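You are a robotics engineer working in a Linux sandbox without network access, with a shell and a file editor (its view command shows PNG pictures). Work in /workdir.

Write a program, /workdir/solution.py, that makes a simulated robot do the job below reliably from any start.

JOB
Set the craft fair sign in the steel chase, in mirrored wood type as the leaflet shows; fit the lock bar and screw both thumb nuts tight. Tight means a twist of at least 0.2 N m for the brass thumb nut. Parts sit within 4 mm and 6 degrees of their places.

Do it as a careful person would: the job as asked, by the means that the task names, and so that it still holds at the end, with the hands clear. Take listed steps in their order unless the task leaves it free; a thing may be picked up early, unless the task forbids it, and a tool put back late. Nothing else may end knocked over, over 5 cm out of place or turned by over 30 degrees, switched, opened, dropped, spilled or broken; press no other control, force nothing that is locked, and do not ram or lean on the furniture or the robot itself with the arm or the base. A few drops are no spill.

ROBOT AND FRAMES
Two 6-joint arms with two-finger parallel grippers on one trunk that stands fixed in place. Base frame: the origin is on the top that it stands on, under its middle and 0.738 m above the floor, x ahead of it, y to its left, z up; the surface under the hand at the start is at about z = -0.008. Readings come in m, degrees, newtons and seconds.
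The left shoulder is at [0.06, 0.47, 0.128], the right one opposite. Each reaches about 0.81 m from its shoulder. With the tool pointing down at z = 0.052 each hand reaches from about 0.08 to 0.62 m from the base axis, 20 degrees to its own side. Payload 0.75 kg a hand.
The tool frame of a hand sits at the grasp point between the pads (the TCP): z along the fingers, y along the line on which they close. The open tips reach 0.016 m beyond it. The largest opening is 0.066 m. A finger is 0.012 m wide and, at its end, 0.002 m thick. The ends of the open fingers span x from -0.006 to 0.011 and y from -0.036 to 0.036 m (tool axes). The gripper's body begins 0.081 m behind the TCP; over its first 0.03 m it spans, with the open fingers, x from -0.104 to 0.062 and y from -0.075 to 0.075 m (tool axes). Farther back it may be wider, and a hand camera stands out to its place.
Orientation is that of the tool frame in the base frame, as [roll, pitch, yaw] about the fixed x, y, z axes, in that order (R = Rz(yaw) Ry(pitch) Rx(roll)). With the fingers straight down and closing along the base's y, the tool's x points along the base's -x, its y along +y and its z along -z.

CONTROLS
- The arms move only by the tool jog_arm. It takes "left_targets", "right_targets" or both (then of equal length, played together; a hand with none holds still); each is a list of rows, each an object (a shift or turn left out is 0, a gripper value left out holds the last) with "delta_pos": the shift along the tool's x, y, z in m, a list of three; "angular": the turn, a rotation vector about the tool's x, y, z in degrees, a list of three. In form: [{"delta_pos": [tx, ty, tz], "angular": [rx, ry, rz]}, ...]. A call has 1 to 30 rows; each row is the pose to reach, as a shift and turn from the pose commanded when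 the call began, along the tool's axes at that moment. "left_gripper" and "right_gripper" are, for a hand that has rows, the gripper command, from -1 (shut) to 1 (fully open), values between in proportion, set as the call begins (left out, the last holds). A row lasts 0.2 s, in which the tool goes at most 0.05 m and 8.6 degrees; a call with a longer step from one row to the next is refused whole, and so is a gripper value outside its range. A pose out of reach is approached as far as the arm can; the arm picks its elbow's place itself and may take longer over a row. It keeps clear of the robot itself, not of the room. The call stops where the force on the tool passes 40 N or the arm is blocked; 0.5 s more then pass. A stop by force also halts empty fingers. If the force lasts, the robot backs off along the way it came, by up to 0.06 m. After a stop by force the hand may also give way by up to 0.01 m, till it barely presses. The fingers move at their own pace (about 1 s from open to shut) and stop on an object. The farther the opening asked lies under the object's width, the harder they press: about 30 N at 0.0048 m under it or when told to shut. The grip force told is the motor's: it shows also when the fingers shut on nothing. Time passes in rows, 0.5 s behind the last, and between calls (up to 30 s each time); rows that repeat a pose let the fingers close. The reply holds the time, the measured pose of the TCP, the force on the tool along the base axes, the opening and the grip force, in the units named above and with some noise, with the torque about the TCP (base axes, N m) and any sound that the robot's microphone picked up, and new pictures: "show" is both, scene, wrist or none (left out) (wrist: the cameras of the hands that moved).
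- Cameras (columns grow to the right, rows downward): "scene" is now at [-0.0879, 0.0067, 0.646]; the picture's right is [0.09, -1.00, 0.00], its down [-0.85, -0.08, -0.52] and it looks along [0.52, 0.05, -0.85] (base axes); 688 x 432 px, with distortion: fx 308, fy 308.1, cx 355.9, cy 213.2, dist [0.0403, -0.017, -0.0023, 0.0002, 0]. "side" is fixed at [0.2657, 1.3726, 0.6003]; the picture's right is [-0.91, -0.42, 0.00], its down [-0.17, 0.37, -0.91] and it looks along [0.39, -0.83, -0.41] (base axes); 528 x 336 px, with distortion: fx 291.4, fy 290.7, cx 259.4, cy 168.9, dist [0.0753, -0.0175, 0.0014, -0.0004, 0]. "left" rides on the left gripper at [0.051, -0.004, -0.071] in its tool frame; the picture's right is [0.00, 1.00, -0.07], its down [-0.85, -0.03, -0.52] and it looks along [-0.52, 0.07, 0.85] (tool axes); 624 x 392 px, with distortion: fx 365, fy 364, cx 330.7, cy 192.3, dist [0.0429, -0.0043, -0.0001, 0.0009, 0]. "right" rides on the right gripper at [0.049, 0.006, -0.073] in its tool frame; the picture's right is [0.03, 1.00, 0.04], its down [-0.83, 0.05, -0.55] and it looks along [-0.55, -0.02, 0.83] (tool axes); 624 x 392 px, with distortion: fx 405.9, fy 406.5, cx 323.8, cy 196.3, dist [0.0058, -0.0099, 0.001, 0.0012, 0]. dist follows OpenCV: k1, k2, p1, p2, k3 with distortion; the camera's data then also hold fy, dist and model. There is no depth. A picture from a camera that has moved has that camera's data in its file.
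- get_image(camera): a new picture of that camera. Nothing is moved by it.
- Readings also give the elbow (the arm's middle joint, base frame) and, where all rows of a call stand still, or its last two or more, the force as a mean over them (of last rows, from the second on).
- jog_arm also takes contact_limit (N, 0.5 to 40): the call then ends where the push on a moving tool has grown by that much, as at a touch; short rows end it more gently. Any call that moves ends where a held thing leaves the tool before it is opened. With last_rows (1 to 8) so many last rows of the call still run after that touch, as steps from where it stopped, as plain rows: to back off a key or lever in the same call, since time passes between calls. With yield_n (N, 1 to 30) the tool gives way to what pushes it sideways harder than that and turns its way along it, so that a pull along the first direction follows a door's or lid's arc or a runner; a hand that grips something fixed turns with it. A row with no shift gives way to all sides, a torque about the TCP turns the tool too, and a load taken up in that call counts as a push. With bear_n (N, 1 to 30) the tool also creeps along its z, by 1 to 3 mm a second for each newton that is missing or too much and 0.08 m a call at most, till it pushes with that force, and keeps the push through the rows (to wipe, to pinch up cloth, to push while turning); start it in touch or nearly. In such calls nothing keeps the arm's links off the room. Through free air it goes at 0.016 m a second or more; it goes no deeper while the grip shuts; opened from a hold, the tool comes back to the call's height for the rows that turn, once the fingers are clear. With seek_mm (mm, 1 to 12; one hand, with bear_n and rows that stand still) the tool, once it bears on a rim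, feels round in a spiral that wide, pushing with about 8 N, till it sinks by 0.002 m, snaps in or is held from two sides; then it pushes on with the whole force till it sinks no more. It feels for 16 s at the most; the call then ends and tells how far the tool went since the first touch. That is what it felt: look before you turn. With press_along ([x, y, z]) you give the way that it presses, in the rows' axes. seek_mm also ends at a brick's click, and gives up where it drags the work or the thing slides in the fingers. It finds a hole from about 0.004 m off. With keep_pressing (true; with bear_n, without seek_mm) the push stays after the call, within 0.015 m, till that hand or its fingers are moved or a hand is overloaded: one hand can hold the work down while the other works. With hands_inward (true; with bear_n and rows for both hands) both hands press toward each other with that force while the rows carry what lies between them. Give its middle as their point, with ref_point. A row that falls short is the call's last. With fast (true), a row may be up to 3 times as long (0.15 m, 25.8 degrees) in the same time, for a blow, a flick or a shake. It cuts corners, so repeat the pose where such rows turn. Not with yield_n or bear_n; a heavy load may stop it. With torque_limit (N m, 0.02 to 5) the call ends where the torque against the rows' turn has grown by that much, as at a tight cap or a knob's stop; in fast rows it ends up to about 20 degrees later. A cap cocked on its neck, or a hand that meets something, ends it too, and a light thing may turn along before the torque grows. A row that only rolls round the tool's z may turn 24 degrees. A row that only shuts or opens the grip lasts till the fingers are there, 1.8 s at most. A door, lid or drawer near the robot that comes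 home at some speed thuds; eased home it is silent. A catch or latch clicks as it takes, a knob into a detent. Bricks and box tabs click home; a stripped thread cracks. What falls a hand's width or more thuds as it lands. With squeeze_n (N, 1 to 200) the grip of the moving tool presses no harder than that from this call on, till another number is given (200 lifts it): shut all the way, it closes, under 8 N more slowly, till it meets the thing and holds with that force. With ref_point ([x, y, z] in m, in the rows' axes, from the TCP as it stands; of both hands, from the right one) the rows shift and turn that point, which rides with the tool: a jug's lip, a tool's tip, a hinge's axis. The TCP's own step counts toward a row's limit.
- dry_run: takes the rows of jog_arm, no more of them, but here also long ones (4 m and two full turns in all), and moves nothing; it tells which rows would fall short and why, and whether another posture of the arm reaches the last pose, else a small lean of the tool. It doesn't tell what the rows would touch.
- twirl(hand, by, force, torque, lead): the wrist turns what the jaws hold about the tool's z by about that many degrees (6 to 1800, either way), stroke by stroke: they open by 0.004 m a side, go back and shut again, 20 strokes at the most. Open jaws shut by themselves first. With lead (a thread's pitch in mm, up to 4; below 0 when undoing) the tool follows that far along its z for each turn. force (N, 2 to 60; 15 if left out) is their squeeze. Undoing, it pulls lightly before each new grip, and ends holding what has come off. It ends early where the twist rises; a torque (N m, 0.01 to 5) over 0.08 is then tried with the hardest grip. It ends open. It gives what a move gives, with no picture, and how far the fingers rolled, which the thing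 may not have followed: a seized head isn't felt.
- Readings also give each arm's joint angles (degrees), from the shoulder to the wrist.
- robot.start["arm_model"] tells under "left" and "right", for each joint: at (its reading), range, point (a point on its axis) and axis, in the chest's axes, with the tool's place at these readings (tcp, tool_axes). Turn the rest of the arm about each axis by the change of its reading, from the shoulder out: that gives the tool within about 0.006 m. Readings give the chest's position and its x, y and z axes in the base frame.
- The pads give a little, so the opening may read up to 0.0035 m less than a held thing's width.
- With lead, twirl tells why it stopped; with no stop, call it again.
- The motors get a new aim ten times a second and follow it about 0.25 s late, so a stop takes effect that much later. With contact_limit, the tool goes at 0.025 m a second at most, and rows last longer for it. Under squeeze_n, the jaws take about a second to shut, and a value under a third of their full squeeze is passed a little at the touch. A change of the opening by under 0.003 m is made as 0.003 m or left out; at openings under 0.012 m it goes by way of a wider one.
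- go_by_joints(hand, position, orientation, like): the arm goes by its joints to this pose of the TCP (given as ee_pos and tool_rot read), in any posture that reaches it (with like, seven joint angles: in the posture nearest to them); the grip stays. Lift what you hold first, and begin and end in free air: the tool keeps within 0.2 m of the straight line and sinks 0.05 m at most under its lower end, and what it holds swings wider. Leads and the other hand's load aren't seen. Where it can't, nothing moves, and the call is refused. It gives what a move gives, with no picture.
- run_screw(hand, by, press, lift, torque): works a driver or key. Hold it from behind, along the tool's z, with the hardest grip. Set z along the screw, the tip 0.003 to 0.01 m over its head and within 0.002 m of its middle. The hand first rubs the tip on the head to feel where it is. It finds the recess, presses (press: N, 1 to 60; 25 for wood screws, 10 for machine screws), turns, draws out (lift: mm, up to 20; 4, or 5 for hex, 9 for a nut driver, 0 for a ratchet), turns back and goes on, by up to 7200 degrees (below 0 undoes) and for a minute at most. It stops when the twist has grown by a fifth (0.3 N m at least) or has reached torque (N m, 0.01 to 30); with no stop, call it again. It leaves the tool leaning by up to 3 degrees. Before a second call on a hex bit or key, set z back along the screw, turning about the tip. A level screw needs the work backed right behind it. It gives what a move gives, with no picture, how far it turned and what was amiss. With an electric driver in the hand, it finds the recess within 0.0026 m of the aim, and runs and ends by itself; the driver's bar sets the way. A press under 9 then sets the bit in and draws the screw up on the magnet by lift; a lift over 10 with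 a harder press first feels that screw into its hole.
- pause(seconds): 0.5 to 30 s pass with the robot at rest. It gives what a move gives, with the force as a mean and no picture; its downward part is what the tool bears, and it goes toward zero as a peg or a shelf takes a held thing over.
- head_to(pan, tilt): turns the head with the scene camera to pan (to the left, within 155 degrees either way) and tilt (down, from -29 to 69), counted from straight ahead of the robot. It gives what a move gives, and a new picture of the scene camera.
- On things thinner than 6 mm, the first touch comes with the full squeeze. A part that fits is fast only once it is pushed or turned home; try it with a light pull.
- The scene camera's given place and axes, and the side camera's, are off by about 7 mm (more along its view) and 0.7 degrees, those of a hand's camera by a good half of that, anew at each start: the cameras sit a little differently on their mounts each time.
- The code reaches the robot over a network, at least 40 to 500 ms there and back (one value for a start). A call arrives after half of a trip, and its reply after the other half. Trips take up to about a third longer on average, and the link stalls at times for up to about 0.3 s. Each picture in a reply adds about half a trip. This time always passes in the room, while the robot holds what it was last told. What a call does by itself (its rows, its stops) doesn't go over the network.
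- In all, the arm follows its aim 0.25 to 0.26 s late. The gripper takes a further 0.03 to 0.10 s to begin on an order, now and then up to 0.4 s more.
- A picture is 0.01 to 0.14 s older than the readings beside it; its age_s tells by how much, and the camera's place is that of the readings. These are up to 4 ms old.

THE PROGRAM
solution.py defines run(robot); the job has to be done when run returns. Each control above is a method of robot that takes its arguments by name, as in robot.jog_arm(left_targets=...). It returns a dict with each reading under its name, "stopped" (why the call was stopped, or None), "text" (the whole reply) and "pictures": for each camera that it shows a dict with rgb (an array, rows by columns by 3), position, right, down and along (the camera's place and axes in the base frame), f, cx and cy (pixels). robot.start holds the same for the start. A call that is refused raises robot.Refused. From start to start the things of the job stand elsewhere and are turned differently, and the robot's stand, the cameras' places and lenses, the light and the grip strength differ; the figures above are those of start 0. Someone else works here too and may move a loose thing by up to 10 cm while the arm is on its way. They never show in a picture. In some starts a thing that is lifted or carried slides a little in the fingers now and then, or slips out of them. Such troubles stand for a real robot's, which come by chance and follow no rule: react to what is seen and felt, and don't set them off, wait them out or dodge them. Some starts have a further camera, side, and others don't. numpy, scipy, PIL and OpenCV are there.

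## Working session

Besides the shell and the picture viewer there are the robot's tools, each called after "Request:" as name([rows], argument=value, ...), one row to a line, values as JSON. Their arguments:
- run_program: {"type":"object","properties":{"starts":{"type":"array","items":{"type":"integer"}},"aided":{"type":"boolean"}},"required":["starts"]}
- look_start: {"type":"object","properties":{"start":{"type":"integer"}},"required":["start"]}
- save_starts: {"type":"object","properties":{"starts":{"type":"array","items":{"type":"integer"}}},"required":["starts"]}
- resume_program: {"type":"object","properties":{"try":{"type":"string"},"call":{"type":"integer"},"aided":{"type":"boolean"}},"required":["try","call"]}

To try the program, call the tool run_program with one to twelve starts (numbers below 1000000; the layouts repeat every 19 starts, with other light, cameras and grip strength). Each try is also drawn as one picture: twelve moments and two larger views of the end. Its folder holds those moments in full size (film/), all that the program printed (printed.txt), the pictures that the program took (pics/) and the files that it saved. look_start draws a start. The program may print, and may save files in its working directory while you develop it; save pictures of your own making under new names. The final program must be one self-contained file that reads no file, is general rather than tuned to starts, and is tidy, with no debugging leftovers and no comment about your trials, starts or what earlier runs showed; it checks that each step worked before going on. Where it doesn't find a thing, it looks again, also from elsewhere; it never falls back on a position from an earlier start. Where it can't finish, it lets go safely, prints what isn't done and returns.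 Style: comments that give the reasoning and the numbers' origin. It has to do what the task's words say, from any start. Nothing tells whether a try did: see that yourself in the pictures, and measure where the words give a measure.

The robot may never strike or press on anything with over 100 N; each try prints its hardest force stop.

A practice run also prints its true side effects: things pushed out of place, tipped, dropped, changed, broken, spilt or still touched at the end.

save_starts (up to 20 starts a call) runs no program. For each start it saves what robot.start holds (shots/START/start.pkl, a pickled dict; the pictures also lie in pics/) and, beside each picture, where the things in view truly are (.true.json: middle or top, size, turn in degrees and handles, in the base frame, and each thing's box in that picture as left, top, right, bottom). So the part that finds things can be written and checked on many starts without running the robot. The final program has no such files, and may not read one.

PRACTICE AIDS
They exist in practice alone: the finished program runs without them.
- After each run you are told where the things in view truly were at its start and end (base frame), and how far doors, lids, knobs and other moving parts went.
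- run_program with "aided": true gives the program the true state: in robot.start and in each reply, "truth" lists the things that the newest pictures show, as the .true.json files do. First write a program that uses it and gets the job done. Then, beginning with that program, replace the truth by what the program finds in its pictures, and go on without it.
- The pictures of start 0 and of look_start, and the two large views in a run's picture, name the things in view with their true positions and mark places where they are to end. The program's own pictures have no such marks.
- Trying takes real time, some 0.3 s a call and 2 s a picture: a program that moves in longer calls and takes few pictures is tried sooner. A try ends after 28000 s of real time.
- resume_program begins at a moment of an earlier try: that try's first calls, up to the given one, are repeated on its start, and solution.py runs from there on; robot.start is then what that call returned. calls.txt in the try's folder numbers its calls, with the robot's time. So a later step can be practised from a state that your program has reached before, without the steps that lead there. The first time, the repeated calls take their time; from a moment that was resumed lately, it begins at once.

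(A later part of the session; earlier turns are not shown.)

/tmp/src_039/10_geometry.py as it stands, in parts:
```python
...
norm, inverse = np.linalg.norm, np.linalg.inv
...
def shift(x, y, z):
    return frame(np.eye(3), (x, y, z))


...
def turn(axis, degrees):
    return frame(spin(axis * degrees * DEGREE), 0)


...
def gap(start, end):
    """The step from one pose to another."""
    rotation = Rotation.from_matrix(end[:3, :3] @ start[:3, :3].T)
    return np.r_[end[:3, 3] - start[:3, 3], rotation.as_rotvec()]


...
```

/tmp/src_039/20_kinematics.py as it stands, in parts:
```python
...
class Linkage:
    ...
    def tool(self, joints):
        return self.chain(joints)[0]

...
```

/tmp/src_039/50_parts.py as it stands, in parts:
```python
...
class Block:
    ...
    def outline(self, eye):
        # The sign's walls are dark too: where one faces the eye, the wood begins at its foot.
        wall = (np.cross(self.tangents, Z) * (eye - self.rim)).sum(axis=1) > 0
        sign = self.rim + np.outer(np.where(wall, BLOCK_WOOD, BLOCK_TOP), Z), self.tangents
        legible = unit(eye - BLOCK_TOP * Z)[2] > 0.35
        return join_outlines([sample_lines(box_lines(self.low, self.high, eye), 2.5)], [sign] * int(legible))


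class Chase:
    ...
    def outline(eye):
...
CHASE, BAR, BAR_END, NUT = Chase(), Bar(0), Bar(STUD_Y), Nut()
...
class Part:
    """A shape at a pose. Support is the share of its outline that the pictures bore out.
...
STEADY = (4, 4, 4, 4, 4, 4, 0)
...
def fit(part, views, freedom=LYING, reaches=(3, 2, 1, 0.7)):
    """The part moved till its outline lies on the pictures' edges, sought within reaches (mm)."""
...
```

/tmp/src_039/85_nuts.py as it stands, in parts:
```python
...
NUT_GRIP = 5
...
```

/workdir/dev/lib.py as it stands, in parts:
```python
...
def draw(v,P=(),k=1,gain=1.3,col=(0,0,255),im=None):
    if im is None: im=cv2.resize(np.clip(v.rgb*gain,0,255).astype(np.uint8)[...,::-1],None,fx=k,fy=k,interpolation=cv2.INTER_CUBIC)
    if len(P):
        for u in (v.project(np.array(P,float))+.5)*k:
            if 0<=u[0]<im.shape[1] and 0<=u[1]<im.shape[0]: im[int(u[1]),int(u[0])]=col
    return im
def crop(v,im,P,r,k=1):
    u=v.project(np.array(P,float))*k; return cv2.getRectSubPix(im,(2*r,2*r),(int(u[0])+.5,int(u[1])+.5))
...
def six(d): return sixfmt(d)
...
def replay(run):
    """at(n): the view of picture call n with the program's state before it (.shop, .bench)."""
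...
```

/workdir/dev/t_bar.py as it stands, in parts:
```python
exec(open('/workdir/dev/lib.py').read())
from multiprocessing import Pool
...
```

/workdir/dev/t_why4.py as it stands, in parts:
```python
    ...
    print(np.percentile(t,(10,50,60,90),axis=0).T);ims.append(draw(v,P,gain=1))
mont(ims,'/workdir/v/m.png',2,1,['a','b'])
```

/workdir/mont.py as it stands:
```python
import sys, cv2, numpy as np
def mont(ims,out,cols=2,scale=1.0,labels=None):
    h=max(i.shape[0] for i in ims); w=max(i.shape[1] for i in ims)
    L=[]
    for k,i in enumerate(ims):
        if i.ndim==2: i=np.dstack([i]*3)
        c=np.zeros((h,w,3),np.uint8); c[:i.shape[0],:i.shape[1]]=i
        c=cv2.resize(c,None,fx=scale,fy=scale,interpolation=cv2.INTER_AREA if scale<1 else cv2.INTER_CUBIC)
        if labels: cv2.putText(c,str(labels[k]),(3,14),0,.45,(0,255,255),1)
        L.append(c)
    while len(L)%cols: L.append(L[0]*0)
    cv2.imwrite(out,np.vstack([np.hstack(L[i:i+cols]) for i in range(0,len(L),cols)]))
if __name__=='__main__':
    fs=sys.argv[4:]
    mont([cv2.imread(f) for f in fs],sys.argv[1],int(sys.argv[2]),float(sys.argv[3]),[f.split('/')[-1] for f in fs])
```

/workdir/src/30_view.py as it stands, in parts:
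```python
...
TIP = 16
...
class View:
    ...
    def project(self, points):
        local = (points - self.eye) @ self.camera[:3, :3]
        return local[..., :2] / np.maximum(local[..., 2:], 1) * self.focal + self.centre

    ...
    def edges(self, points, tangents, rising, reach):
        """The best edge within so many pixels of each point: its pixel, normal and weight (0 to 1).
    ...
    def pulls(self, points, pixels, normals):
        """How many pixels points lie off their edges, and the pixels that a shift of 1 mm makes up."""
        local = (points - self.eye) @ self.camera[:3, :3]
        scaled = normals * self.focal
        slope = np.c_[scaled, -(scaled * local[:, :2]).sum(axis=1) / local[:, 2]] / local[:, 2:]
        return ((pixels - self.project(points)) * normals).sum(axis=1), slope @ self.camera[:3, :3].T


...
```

```bash
cd /workdir && cat > /tmp/a.py <<'E'
exec(open('/workdir/dev/lib.py').read())
at=replay('041_start211001')
ims=[];L=[]
for n in (592,608,634,681,838,840):
    v=at(n)
    nut=Part(NUT,v.tool@shift(0,0,NUT_GRIP+TIP)@turn(Y,180),v.bench.scale)
    g=fit(fit(nut,[v],STEADY,(4,3)),[v],STEADY,(2,1.5,1,.7))
    print(n,g.support,six(gap(nut.pose,g.pose)))
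    P,T,R=g.outline(v)
    within=max(2,round(.7*v.focal[0]/np.median(norm(P-v.eye,axis=1))))
    px,nn,w=v.edges(P,T,R,within); e,_=v.pulls(P,px,nn)
    print(' w',w.round(1)); print(' e',e.round(1),within)
    im=draw(v,k=4,gain=2)
    for u,ww in zip((v.project(P)+.5)*4,w): cv2.circle(im,(int(u[0]),int(u[1])),2,(0,255*ww,255*(1-ww)),-1)
    ims.append(crop(v,im,g.middle,300,4));L.append(str(n))
mont(ims,'/workdir/v/m.png',3,1,L)
E
python3 /tmp/a.py; grep -h -A0 "held" runs/041_start211001/notes.txt | awk '$1>400 && $1<470'
```

```text
592 0.625807787744312 [-0.08 -1.86 -5.99 -4.25 -0.49  0.09]
 w [1.  1.  1.  1.  1.  1.  1.  1.  0.  0.6 1.  1.  1.  1.  1.  1.  1.  1.  0.4 0.2 1.  1.  1.  1.  1.  1.  1.  1.  1.  1.  1.  1.  1.  1.  1.  1.  0.  0.  1.  1.  1.  1.  0.4 0.  1.  1.  1.  1.  1. ]
 e [-0.1  0.3 -0.4 -0.6  0.1 -1.4 -1.9  0.  -3.3 -1.3  0.9 -0.  -1.1  0.   0.7  0.5 -0.3 -1.5  1.1  0.2 -0.5  0.3 -0.6 -0.7  0.  -0.4 -0.8  0.2 -0.1  0.1 -0.1 -0.2 -0.1  0.   0.4  1.  -3.2 -3.2 -0.4
 -1.4 -0.8  0.5 -1.3 -1.4  1.4  0.8  0.5  0.2  0.2] 2
608 0.545631271546626 [ 0.19  0.27  0.94 -1.36 -0.62  0.  ]
 w [1.  1.  1.  1.  1.  1.  1.  1.  1.  1.  1.  1.  1.  1.  1.  1.  1.  1.  1.  1.  1.  1.  1.  1.  1.  0.7 0.4 0.  1.  1.  0.1 0.6 0.  0.1 0.  0.  0.  0.  0.  0.  0.  1.  0.  0.  0. ]
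 e [ 0.1  0.3  0.  -0.3  0.1  0.4  0.2 -0.  -1.4 -2.5  0.7  0.4  0.8 -0.1  0.5  0.2 -0.8 -2.5  0.1  0.1 -0.7 -0.1  0.4  0.5 -0.3  2.6 -1.4 -4.8 -0.4 -0.9  1.9  1.8 -1.5 -1.5 -2.7 -4.3 -4.3  1.3  3.1
  1.1  2.9 -0.4 -4.7 -4.3  2.5] 3
634 0.5205855832384153 [-0.51 -2.09 -5.49  8.7  -1.09  0.05]
 w [1.  1.  1.  1.  1.  1.  1.  1.  1.  0.  0.  0.6 1.  0.4 0.3 0.  1.  1.  1.  1.  1.  0.1 0.3 1.  1.  1.  1.  1.  1.  1.  1.  1.  0.  0.5 0.3 0.3 0.  1.  1.  1.  1.  1.  1.  1.  1.  1.  1.  1.  0.
 0.  0.  0.9]
 e [-0.4 -0.4 -0.5 -0.2  0.1 -0.1  0.1  1.   1.  -3.2 -3.7 -0.3 -2.  -0.6  0.8 -3.2 -0.2  0.2  0.2 -0.3 -1.2  1.3 -2.2 -2.1  0.7  0.6 -0.8 -0.  -0.1 -0.  -0.3 -0.6  0.8 -1.6 -1.4 -1.3 -3.7  1.5  0.6
  0.2 -0.2 -0.1 -0.3 -0.2 -0.1  0.2  0.7  1.6 -3.7 -3.8 -1.3 -2. ] 2
681 0.540750717887726 [-0.61 -2.08 -5.74  9.15 -0.93 -0.01]
 w [1.  1.  1.  1.  1.  1.  1.  1.  1.  0.  1.  0.8 0.  0.8 1.  1.  1.  1.  1.  0.  0.  1.  1.  1.  1.  1.  1.  1.  1.  1.  0.  1.  0.7 0.  0.  1.  1.  1.  1.  1.  1.  1.  1.  1.  1.  1.  0.  0.  0.
 1. ]
 e [-0.6 -0.4 -0.2 -0.3  0.2 -0.2  0.1  1.   1.2 -3.2 -2.2  1.8 -3.3 -0.8 -0.6  0.2  0.1 -0.4 -1.4 -3.2 -3.6 -2.   0.6  0.2 -0.4  0.1 -0.4  0.2 -0.  -0.5 -3.3 -2.1 -0.7 -3.8 -3.8  1.4  0.5  0.1 -0.1
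 -0.2 -0.2 -0.2 -0.   0.2  0.7  1.6 -3.8 -3.7 -0.9 -1.8] 2
838 0.5795296249081711 [ 0.09 -0.04  0.61 -0.7  -0.29  0.  ]
 w [1.  1.  1.  1.  1.  1.  1.  1.  1.  1.  1.  1.  1.  1.  1.  1.  1.  1.  0.  1.  1.  1.  1.  1.  1.  1.  0.9 0.2 0.  0.3 1.  0.3 1.  0.3 0.  0.2 0.2 0.4 0.  0.  0.2 0.  1.  0.  0.6 1. ]
 e [-0.1  0.4  0.4 -0.4 -0.3  0.2  0.1 -0.1 -1.7 -0.   0.9  0.4 -0.1 -0.3  0.4  0.2 -0.1 -2.2 -4.3 -0.1  0.1 -0.5 -0.5  0.2  0.4 -0.3  2.4 -2.4  3.  -2.6 -1.4 -0.1  0.9 -0.9 -1.1 -2.5 -2.3 -2.8 -2.5
 -1.7 -1.5  2.5  0.1 -4.7  0.5  0.2] 3
840 0.5510363678384221 [ 0.13 -0.11  0.5  -0.84 -0.53 -0.  ]
 w [1.  1.  1.  1.  1.  1.  1.  1.  1.  0.5 1.  1.  1.  1.  1.  1.  1.  1.  1.  1.  1.  1.  1.  1.  1.  1.  0.  0.4 0.  0.7 1.  0.6 1.  0.4 0.4 0.8 0.5 0.5 0.3 0.3 0.3 0.2 1.  0.6 0.  0. ]
 e [ 0.   0.6  0.2 -0.4 -0.3  0.3  0.3 -0.2 -1.7  0.2  1.2 -1.3 -0.1 -0.3  0.2  0.4 -0.3 -2.2 -0.2  0.2 -0.1 -0.5 -0.4  0.4  0.5 -0.1 -4.7 -2.5 -4.2 -1.9 -2.4 -0.2  0.3 -1.  -2.4 -2.8 -3.  -2.9 -2.1
 -1.4 -0.9 -0.4 -0.2 -1.4 -1.  -4.8] 3
413   held [ 0.3  -0.02 -0.81  0.08 -0.22  0.  ] 0.94
426   held [ 0.7   0.   -1.02  0.11 -0.16  0.  ] 0.88
428   held [-0.    0.04  0.04 -0.17  0.12 -0.  ] 0.92
433   held [ 0.13  0.02  0.31 -0.13 -0.13 -0.  ] 0.94
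```

View /workdir/v/m.png

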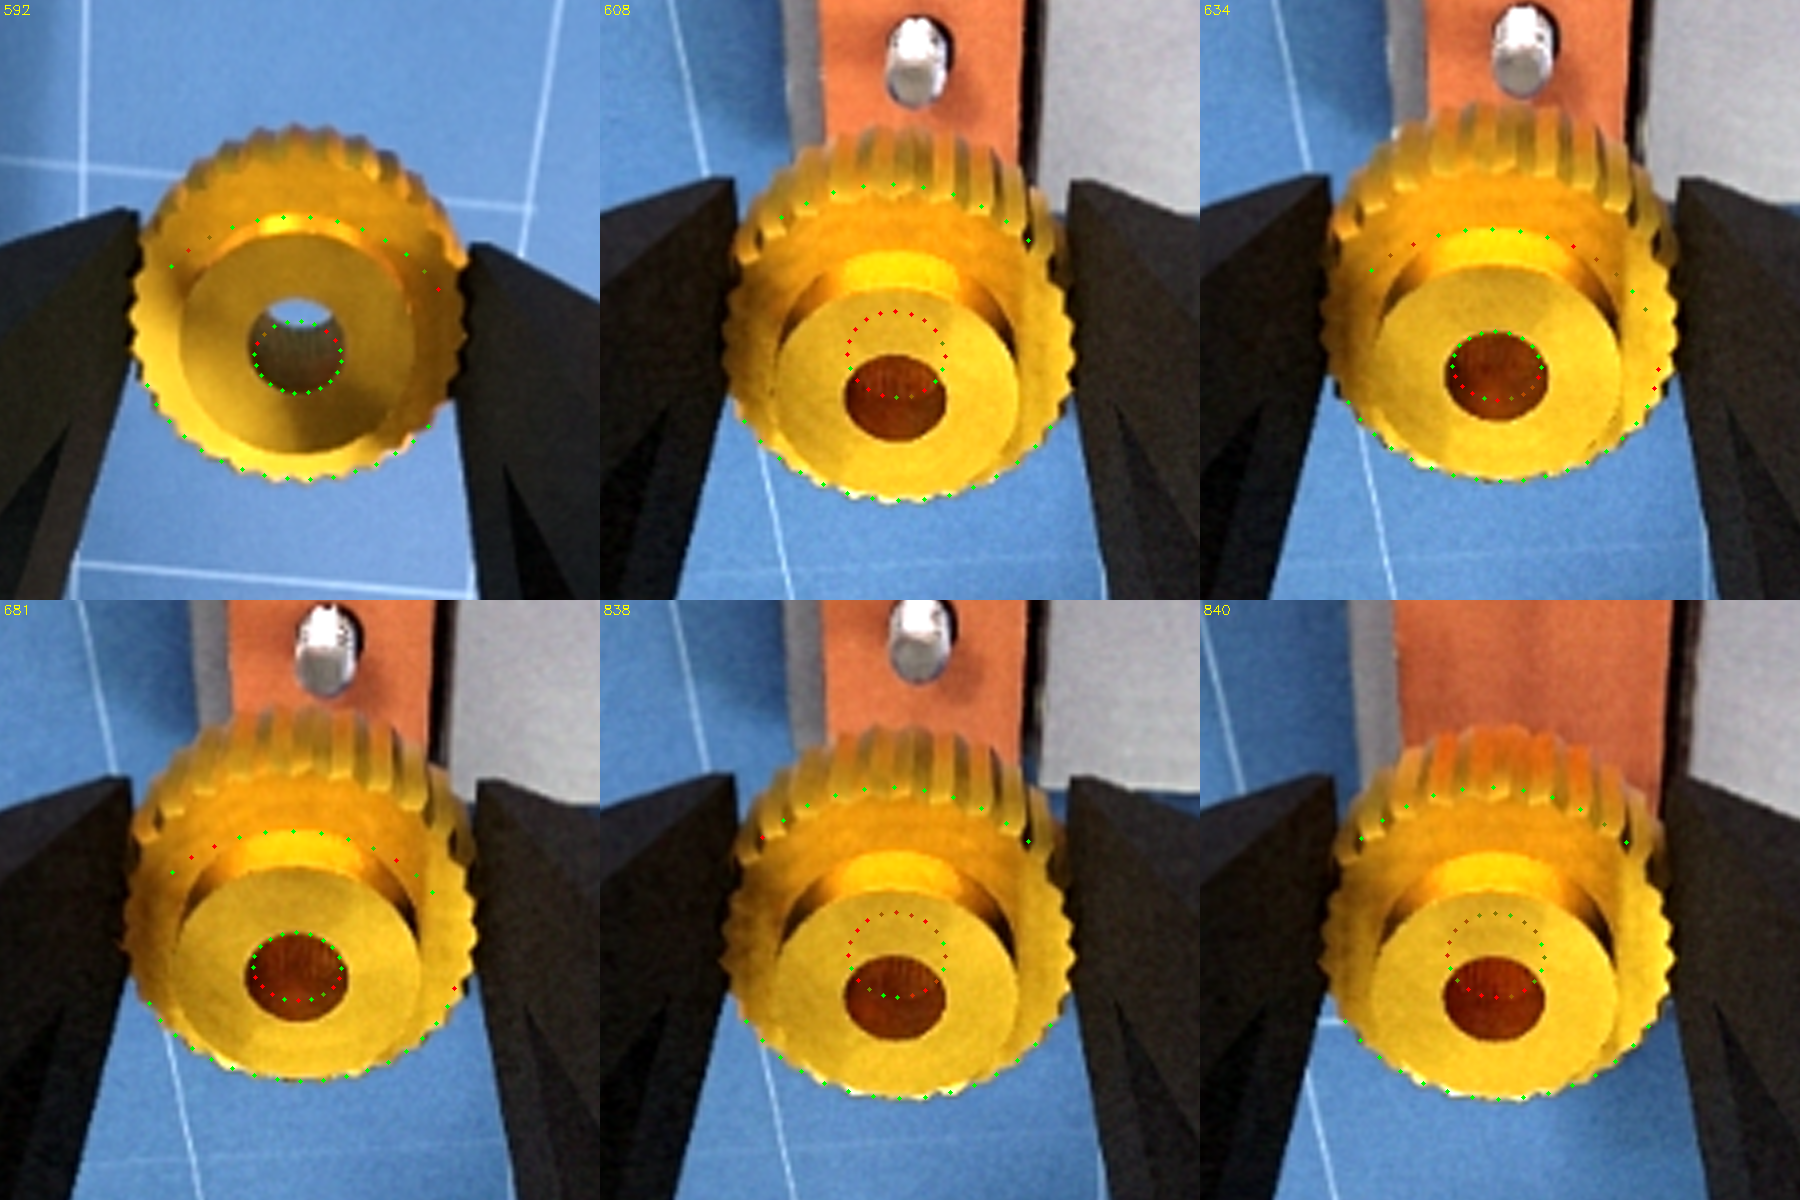

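```bash
cd /workdir && ls && wc -l src/* && cat build.sh && cat dev/lib.py && cat dev/ed.py
```

```text
build.sh
dev
exp
lay.py
mont.py
pics
runs
shots
solution.py
src
start0
v
    21 src/00_header.py
    92 src/10_geometry.py
    75 src/20_kinematics.py
   177 src/30_view.py
   216 src/40_locate.py
   276 src/50_parts.py
   380 src/55_find.py
   199 src/60_arm.py
   222 src/65_bench.py
   144 src/70_shop.py
   336 src/72_handle.py
   157 src/75_type.py
   130 src/80_bar.py
   160 src/85_nuts.py
    52 src/90_run.py
  2637 total
#!/bin/bash
# build.sh [extra files]: joins src/*.py (and development files) into solution.py; without extras, lines ending in #DEV are dropped
cd /workdir
python3 - "$@" <<'PY'
import glob,sys
parts=[open(f).read().strip('\n') for f in sorted(glob.glob('src/*.py'))+sys.argv[1:]]
t='\n\n\n'.join(parts)+'\n'
if len(sys.argv)==1: t=''.join(l for l in t.splitlines(True) if not l.rstrip().endswith('#DEV'))
open('solution.py','w').write(t)
PY
python3 -c "import ast;ast.parse(open('/workdir/solution.py').read())" && wc -l solution.py
import glob,pickle,time,sys,os
sys.path.insert(0,'/workdir')
for _f in sorted(glob.glob('/workdir/src/*.py')): exec(compile(open(_f).read(),_f,'exec'))
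from mont import mont
from lay import things
np.set_printoptions(precision=2,suppress=True,linewidth=200)
SIDES={'left':1,'right':-1}
def rpose(r,h): return frame(Rotation.from_euler('xyz',r[h+'_tool_rot'],degrees=True).as_matrix(),1000*np.array(r[h+'_ee_pos']))
def truth_board(s):
    for k in (s%19,s%19+19,s%19+38):
        b=[t for t in things(k) if 'board' in t['name']]
        if b: b=b[0];return shift(*np.array([*b['centre'][:2],b['foot_top_z'][1]])*1000)@turn(Z,b['yaw']+90)
def oldviews(run,tags=('survey',)):
    st,log=pickle.load(open(f'/workdir/runs/{run}/log.pkl','rb')); out=[];L={}
    for h in SIDES:
        V=[]
        for l in log:
            if l['h']==h and l['r'].get('pictures') and h in l['r']['pictures'] and l['tag'] in set(tags)|{'survey'}:
                v=View(l['r']['pictures'][h],rpose(l['r'],h),1000*l['r'][h+'_width'],1);v.tag=l['tag'];v.h=h;v.truth=l['r'].get('truth',[]);V.append(v)
        L[h]=Locator(Linkage(SIDES[h])); assert L[h].calibrate([v for v in V if v.tag=='survey'])
        for v in V:
            if v.tag!='survey': v.ok=L[h].locate(v)
        out+=V
    return out,L
def sixfmt(d): return np.round(np.r_[d[:3],d[3:6]/DEGREE],2)
def draw(v,P=(),k=1,gain=1.3,col=(0,0,255),im=None):
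    if im is None: im=cv2.resize(np.clip(v.rgb*gain,0,255).astype(np.uint8)[...,::-1],None,fx=k,fy=k,interpolation=cv2.INTER_CUBIC)
    if len(P):
        for u in (v.project(np.array(P,float))+.5)*k:
            if 0<=u[0]<im.shape[1] and 0<=u[1]<im.shape[0]: im[int(u[1]),int(u[0])]=col
    return im
def crop(v,im,P,r,k=1):
    u=v.project(np.array(P,float))*k; return cv2.getRectSubPix(im,(2*r,2*r),(int(u[0])+.5,int(u[1])+.5))
OLD=[('005_start0',0),('005_start2',2),('005_start5',5),('008_start6',6),('008_start7',7),('008_start10',10),('008_start12',12),('008_start15',15),('008_start16',16)]
def yawof(p): return np.degrees(np.arctan2(p.pose[1,0],p.pose[0,0]))
def cached(run):
    f=f'/workdir/v/views_{run}.pkl'
    if not os.path.exists(f):
        V,L=oldviews(run,('tilted','oblique','close'))
        for v in V: v.__dict__.pop('tint',None)
        pickle.dump((V,L),open(f,'wb'))
    return pickle.load(open(f,'rb'))
def tparts(s,T=None):
    I=inverse(truth_board(s)); b=np.degrees(np.arctan2(I[1,0],I[0,0]))
    return [(t['name'],carry(I,np.array(t['centre'])*1000),t['yaw']+b,t['tilt']) for t in (T or things(s)) if 'yaw' in t]
def six(d): return sixfmt(d)
def note(*a):
    if NOTES: print(*('%.2f'%x if isinstance(x,float) else x for x in a))
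NOTES=True
def records(run):
    out=[];f=open(glob.glob(f'/workdir/runs/{run}/rec.pkl')[0],'rb')
    while True:
        try: out.append(pickle.load(f))
        except (EOFError,pickle.UnpicklingError): return out
def decode(r): return {**r,'pictures':{k:{**p,'rgb':cv2.imdecode(p['rgb'],1)} for k,p in r['pictures'].items()}}
class Halt(BaseException): pass
class Replay:
    class Refused(Exception): pass
    def __init__(s,R,stop): s.R=R;s.n=0;s.stop=stop;s.start=decode(R[0][2])
    def __getattr__(s,name):
        def f(**kw):
            s.n+=1
            if s.n>s.stop or s.n>=len(s.R): raise Halt
            n,k,r=s.R[s.n]
            if n!=name or set(k)!=set(kw): print('diverged at',s.n);raise Halt
            if isinstance(r,str): raise s.Refused(r)
            return decode(r)
        return f
_src=open('/workdir/dev/rec.py').read();exec(_src[_src.index('def restore'):_src.index('run=recorded(run)')])
def replay(run):
    """at(n): the view of picture call n with the program's state before it (.shop, .bench)."""
    d=glob.glob(f'/workdir/runs/{run}')[0];R=records(run)
    def snap(n): return next((r['snap'] for _,_,r in R[n:] if isinstance(r,dict) and r['snap'] and r['snap'][0]),None) or pickle.load(open(d+'/last.pkl','rb'))
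    def shop_at(n,k=None):
        shop=Shop(Replay(R,0));shop.rig.reply=R[n][2];restore(shop,snap(k or n));return shop
    def at(n,h=None):
        r=decode(R[n][2]);h=h or list(r['pictures'])[0];i=h=='right';sh=shop_at(n);v=View(r['pictures'][h],rpose(r,h),1000*r[h+'_width'],sh.arms[i].locator.balance)
        v.shop=sh;v.bench=v.shop.bench;v.arm=v.shop.arms[i];v.ok=v.arm.locator.locate(v);v.tool=v.arm.pose;v.h=h;v.n=n;v.truth=r.get('truth',[]);return v
    at.calls=[n for n,(_,_,r) in enumerate(R) if n and isinstance(r,dict) and r['pictures']];at.R=R;at.shop=shop_at;at.snap=snap
    return at
def sub(f,a,b):
    import glob;f=glob.glob(f'/workdir/src/{f}*')[0] if '/' not in f else f
    s=open(f).read(); assert s.count(a)==1,(f,a,s.count(a)); open(f,'w').write(s.replace(a,b))
def between(f,a,b,new):
    import glob;f=glob.glob(f'/workdir/src/{f}*')[0] if '/' not in f else f
    s=open(f).read(); i=s.index(a); j=s.index(b,i) if b else len(s); open(f,'w').write(s[:i]+new+s[j:])
```

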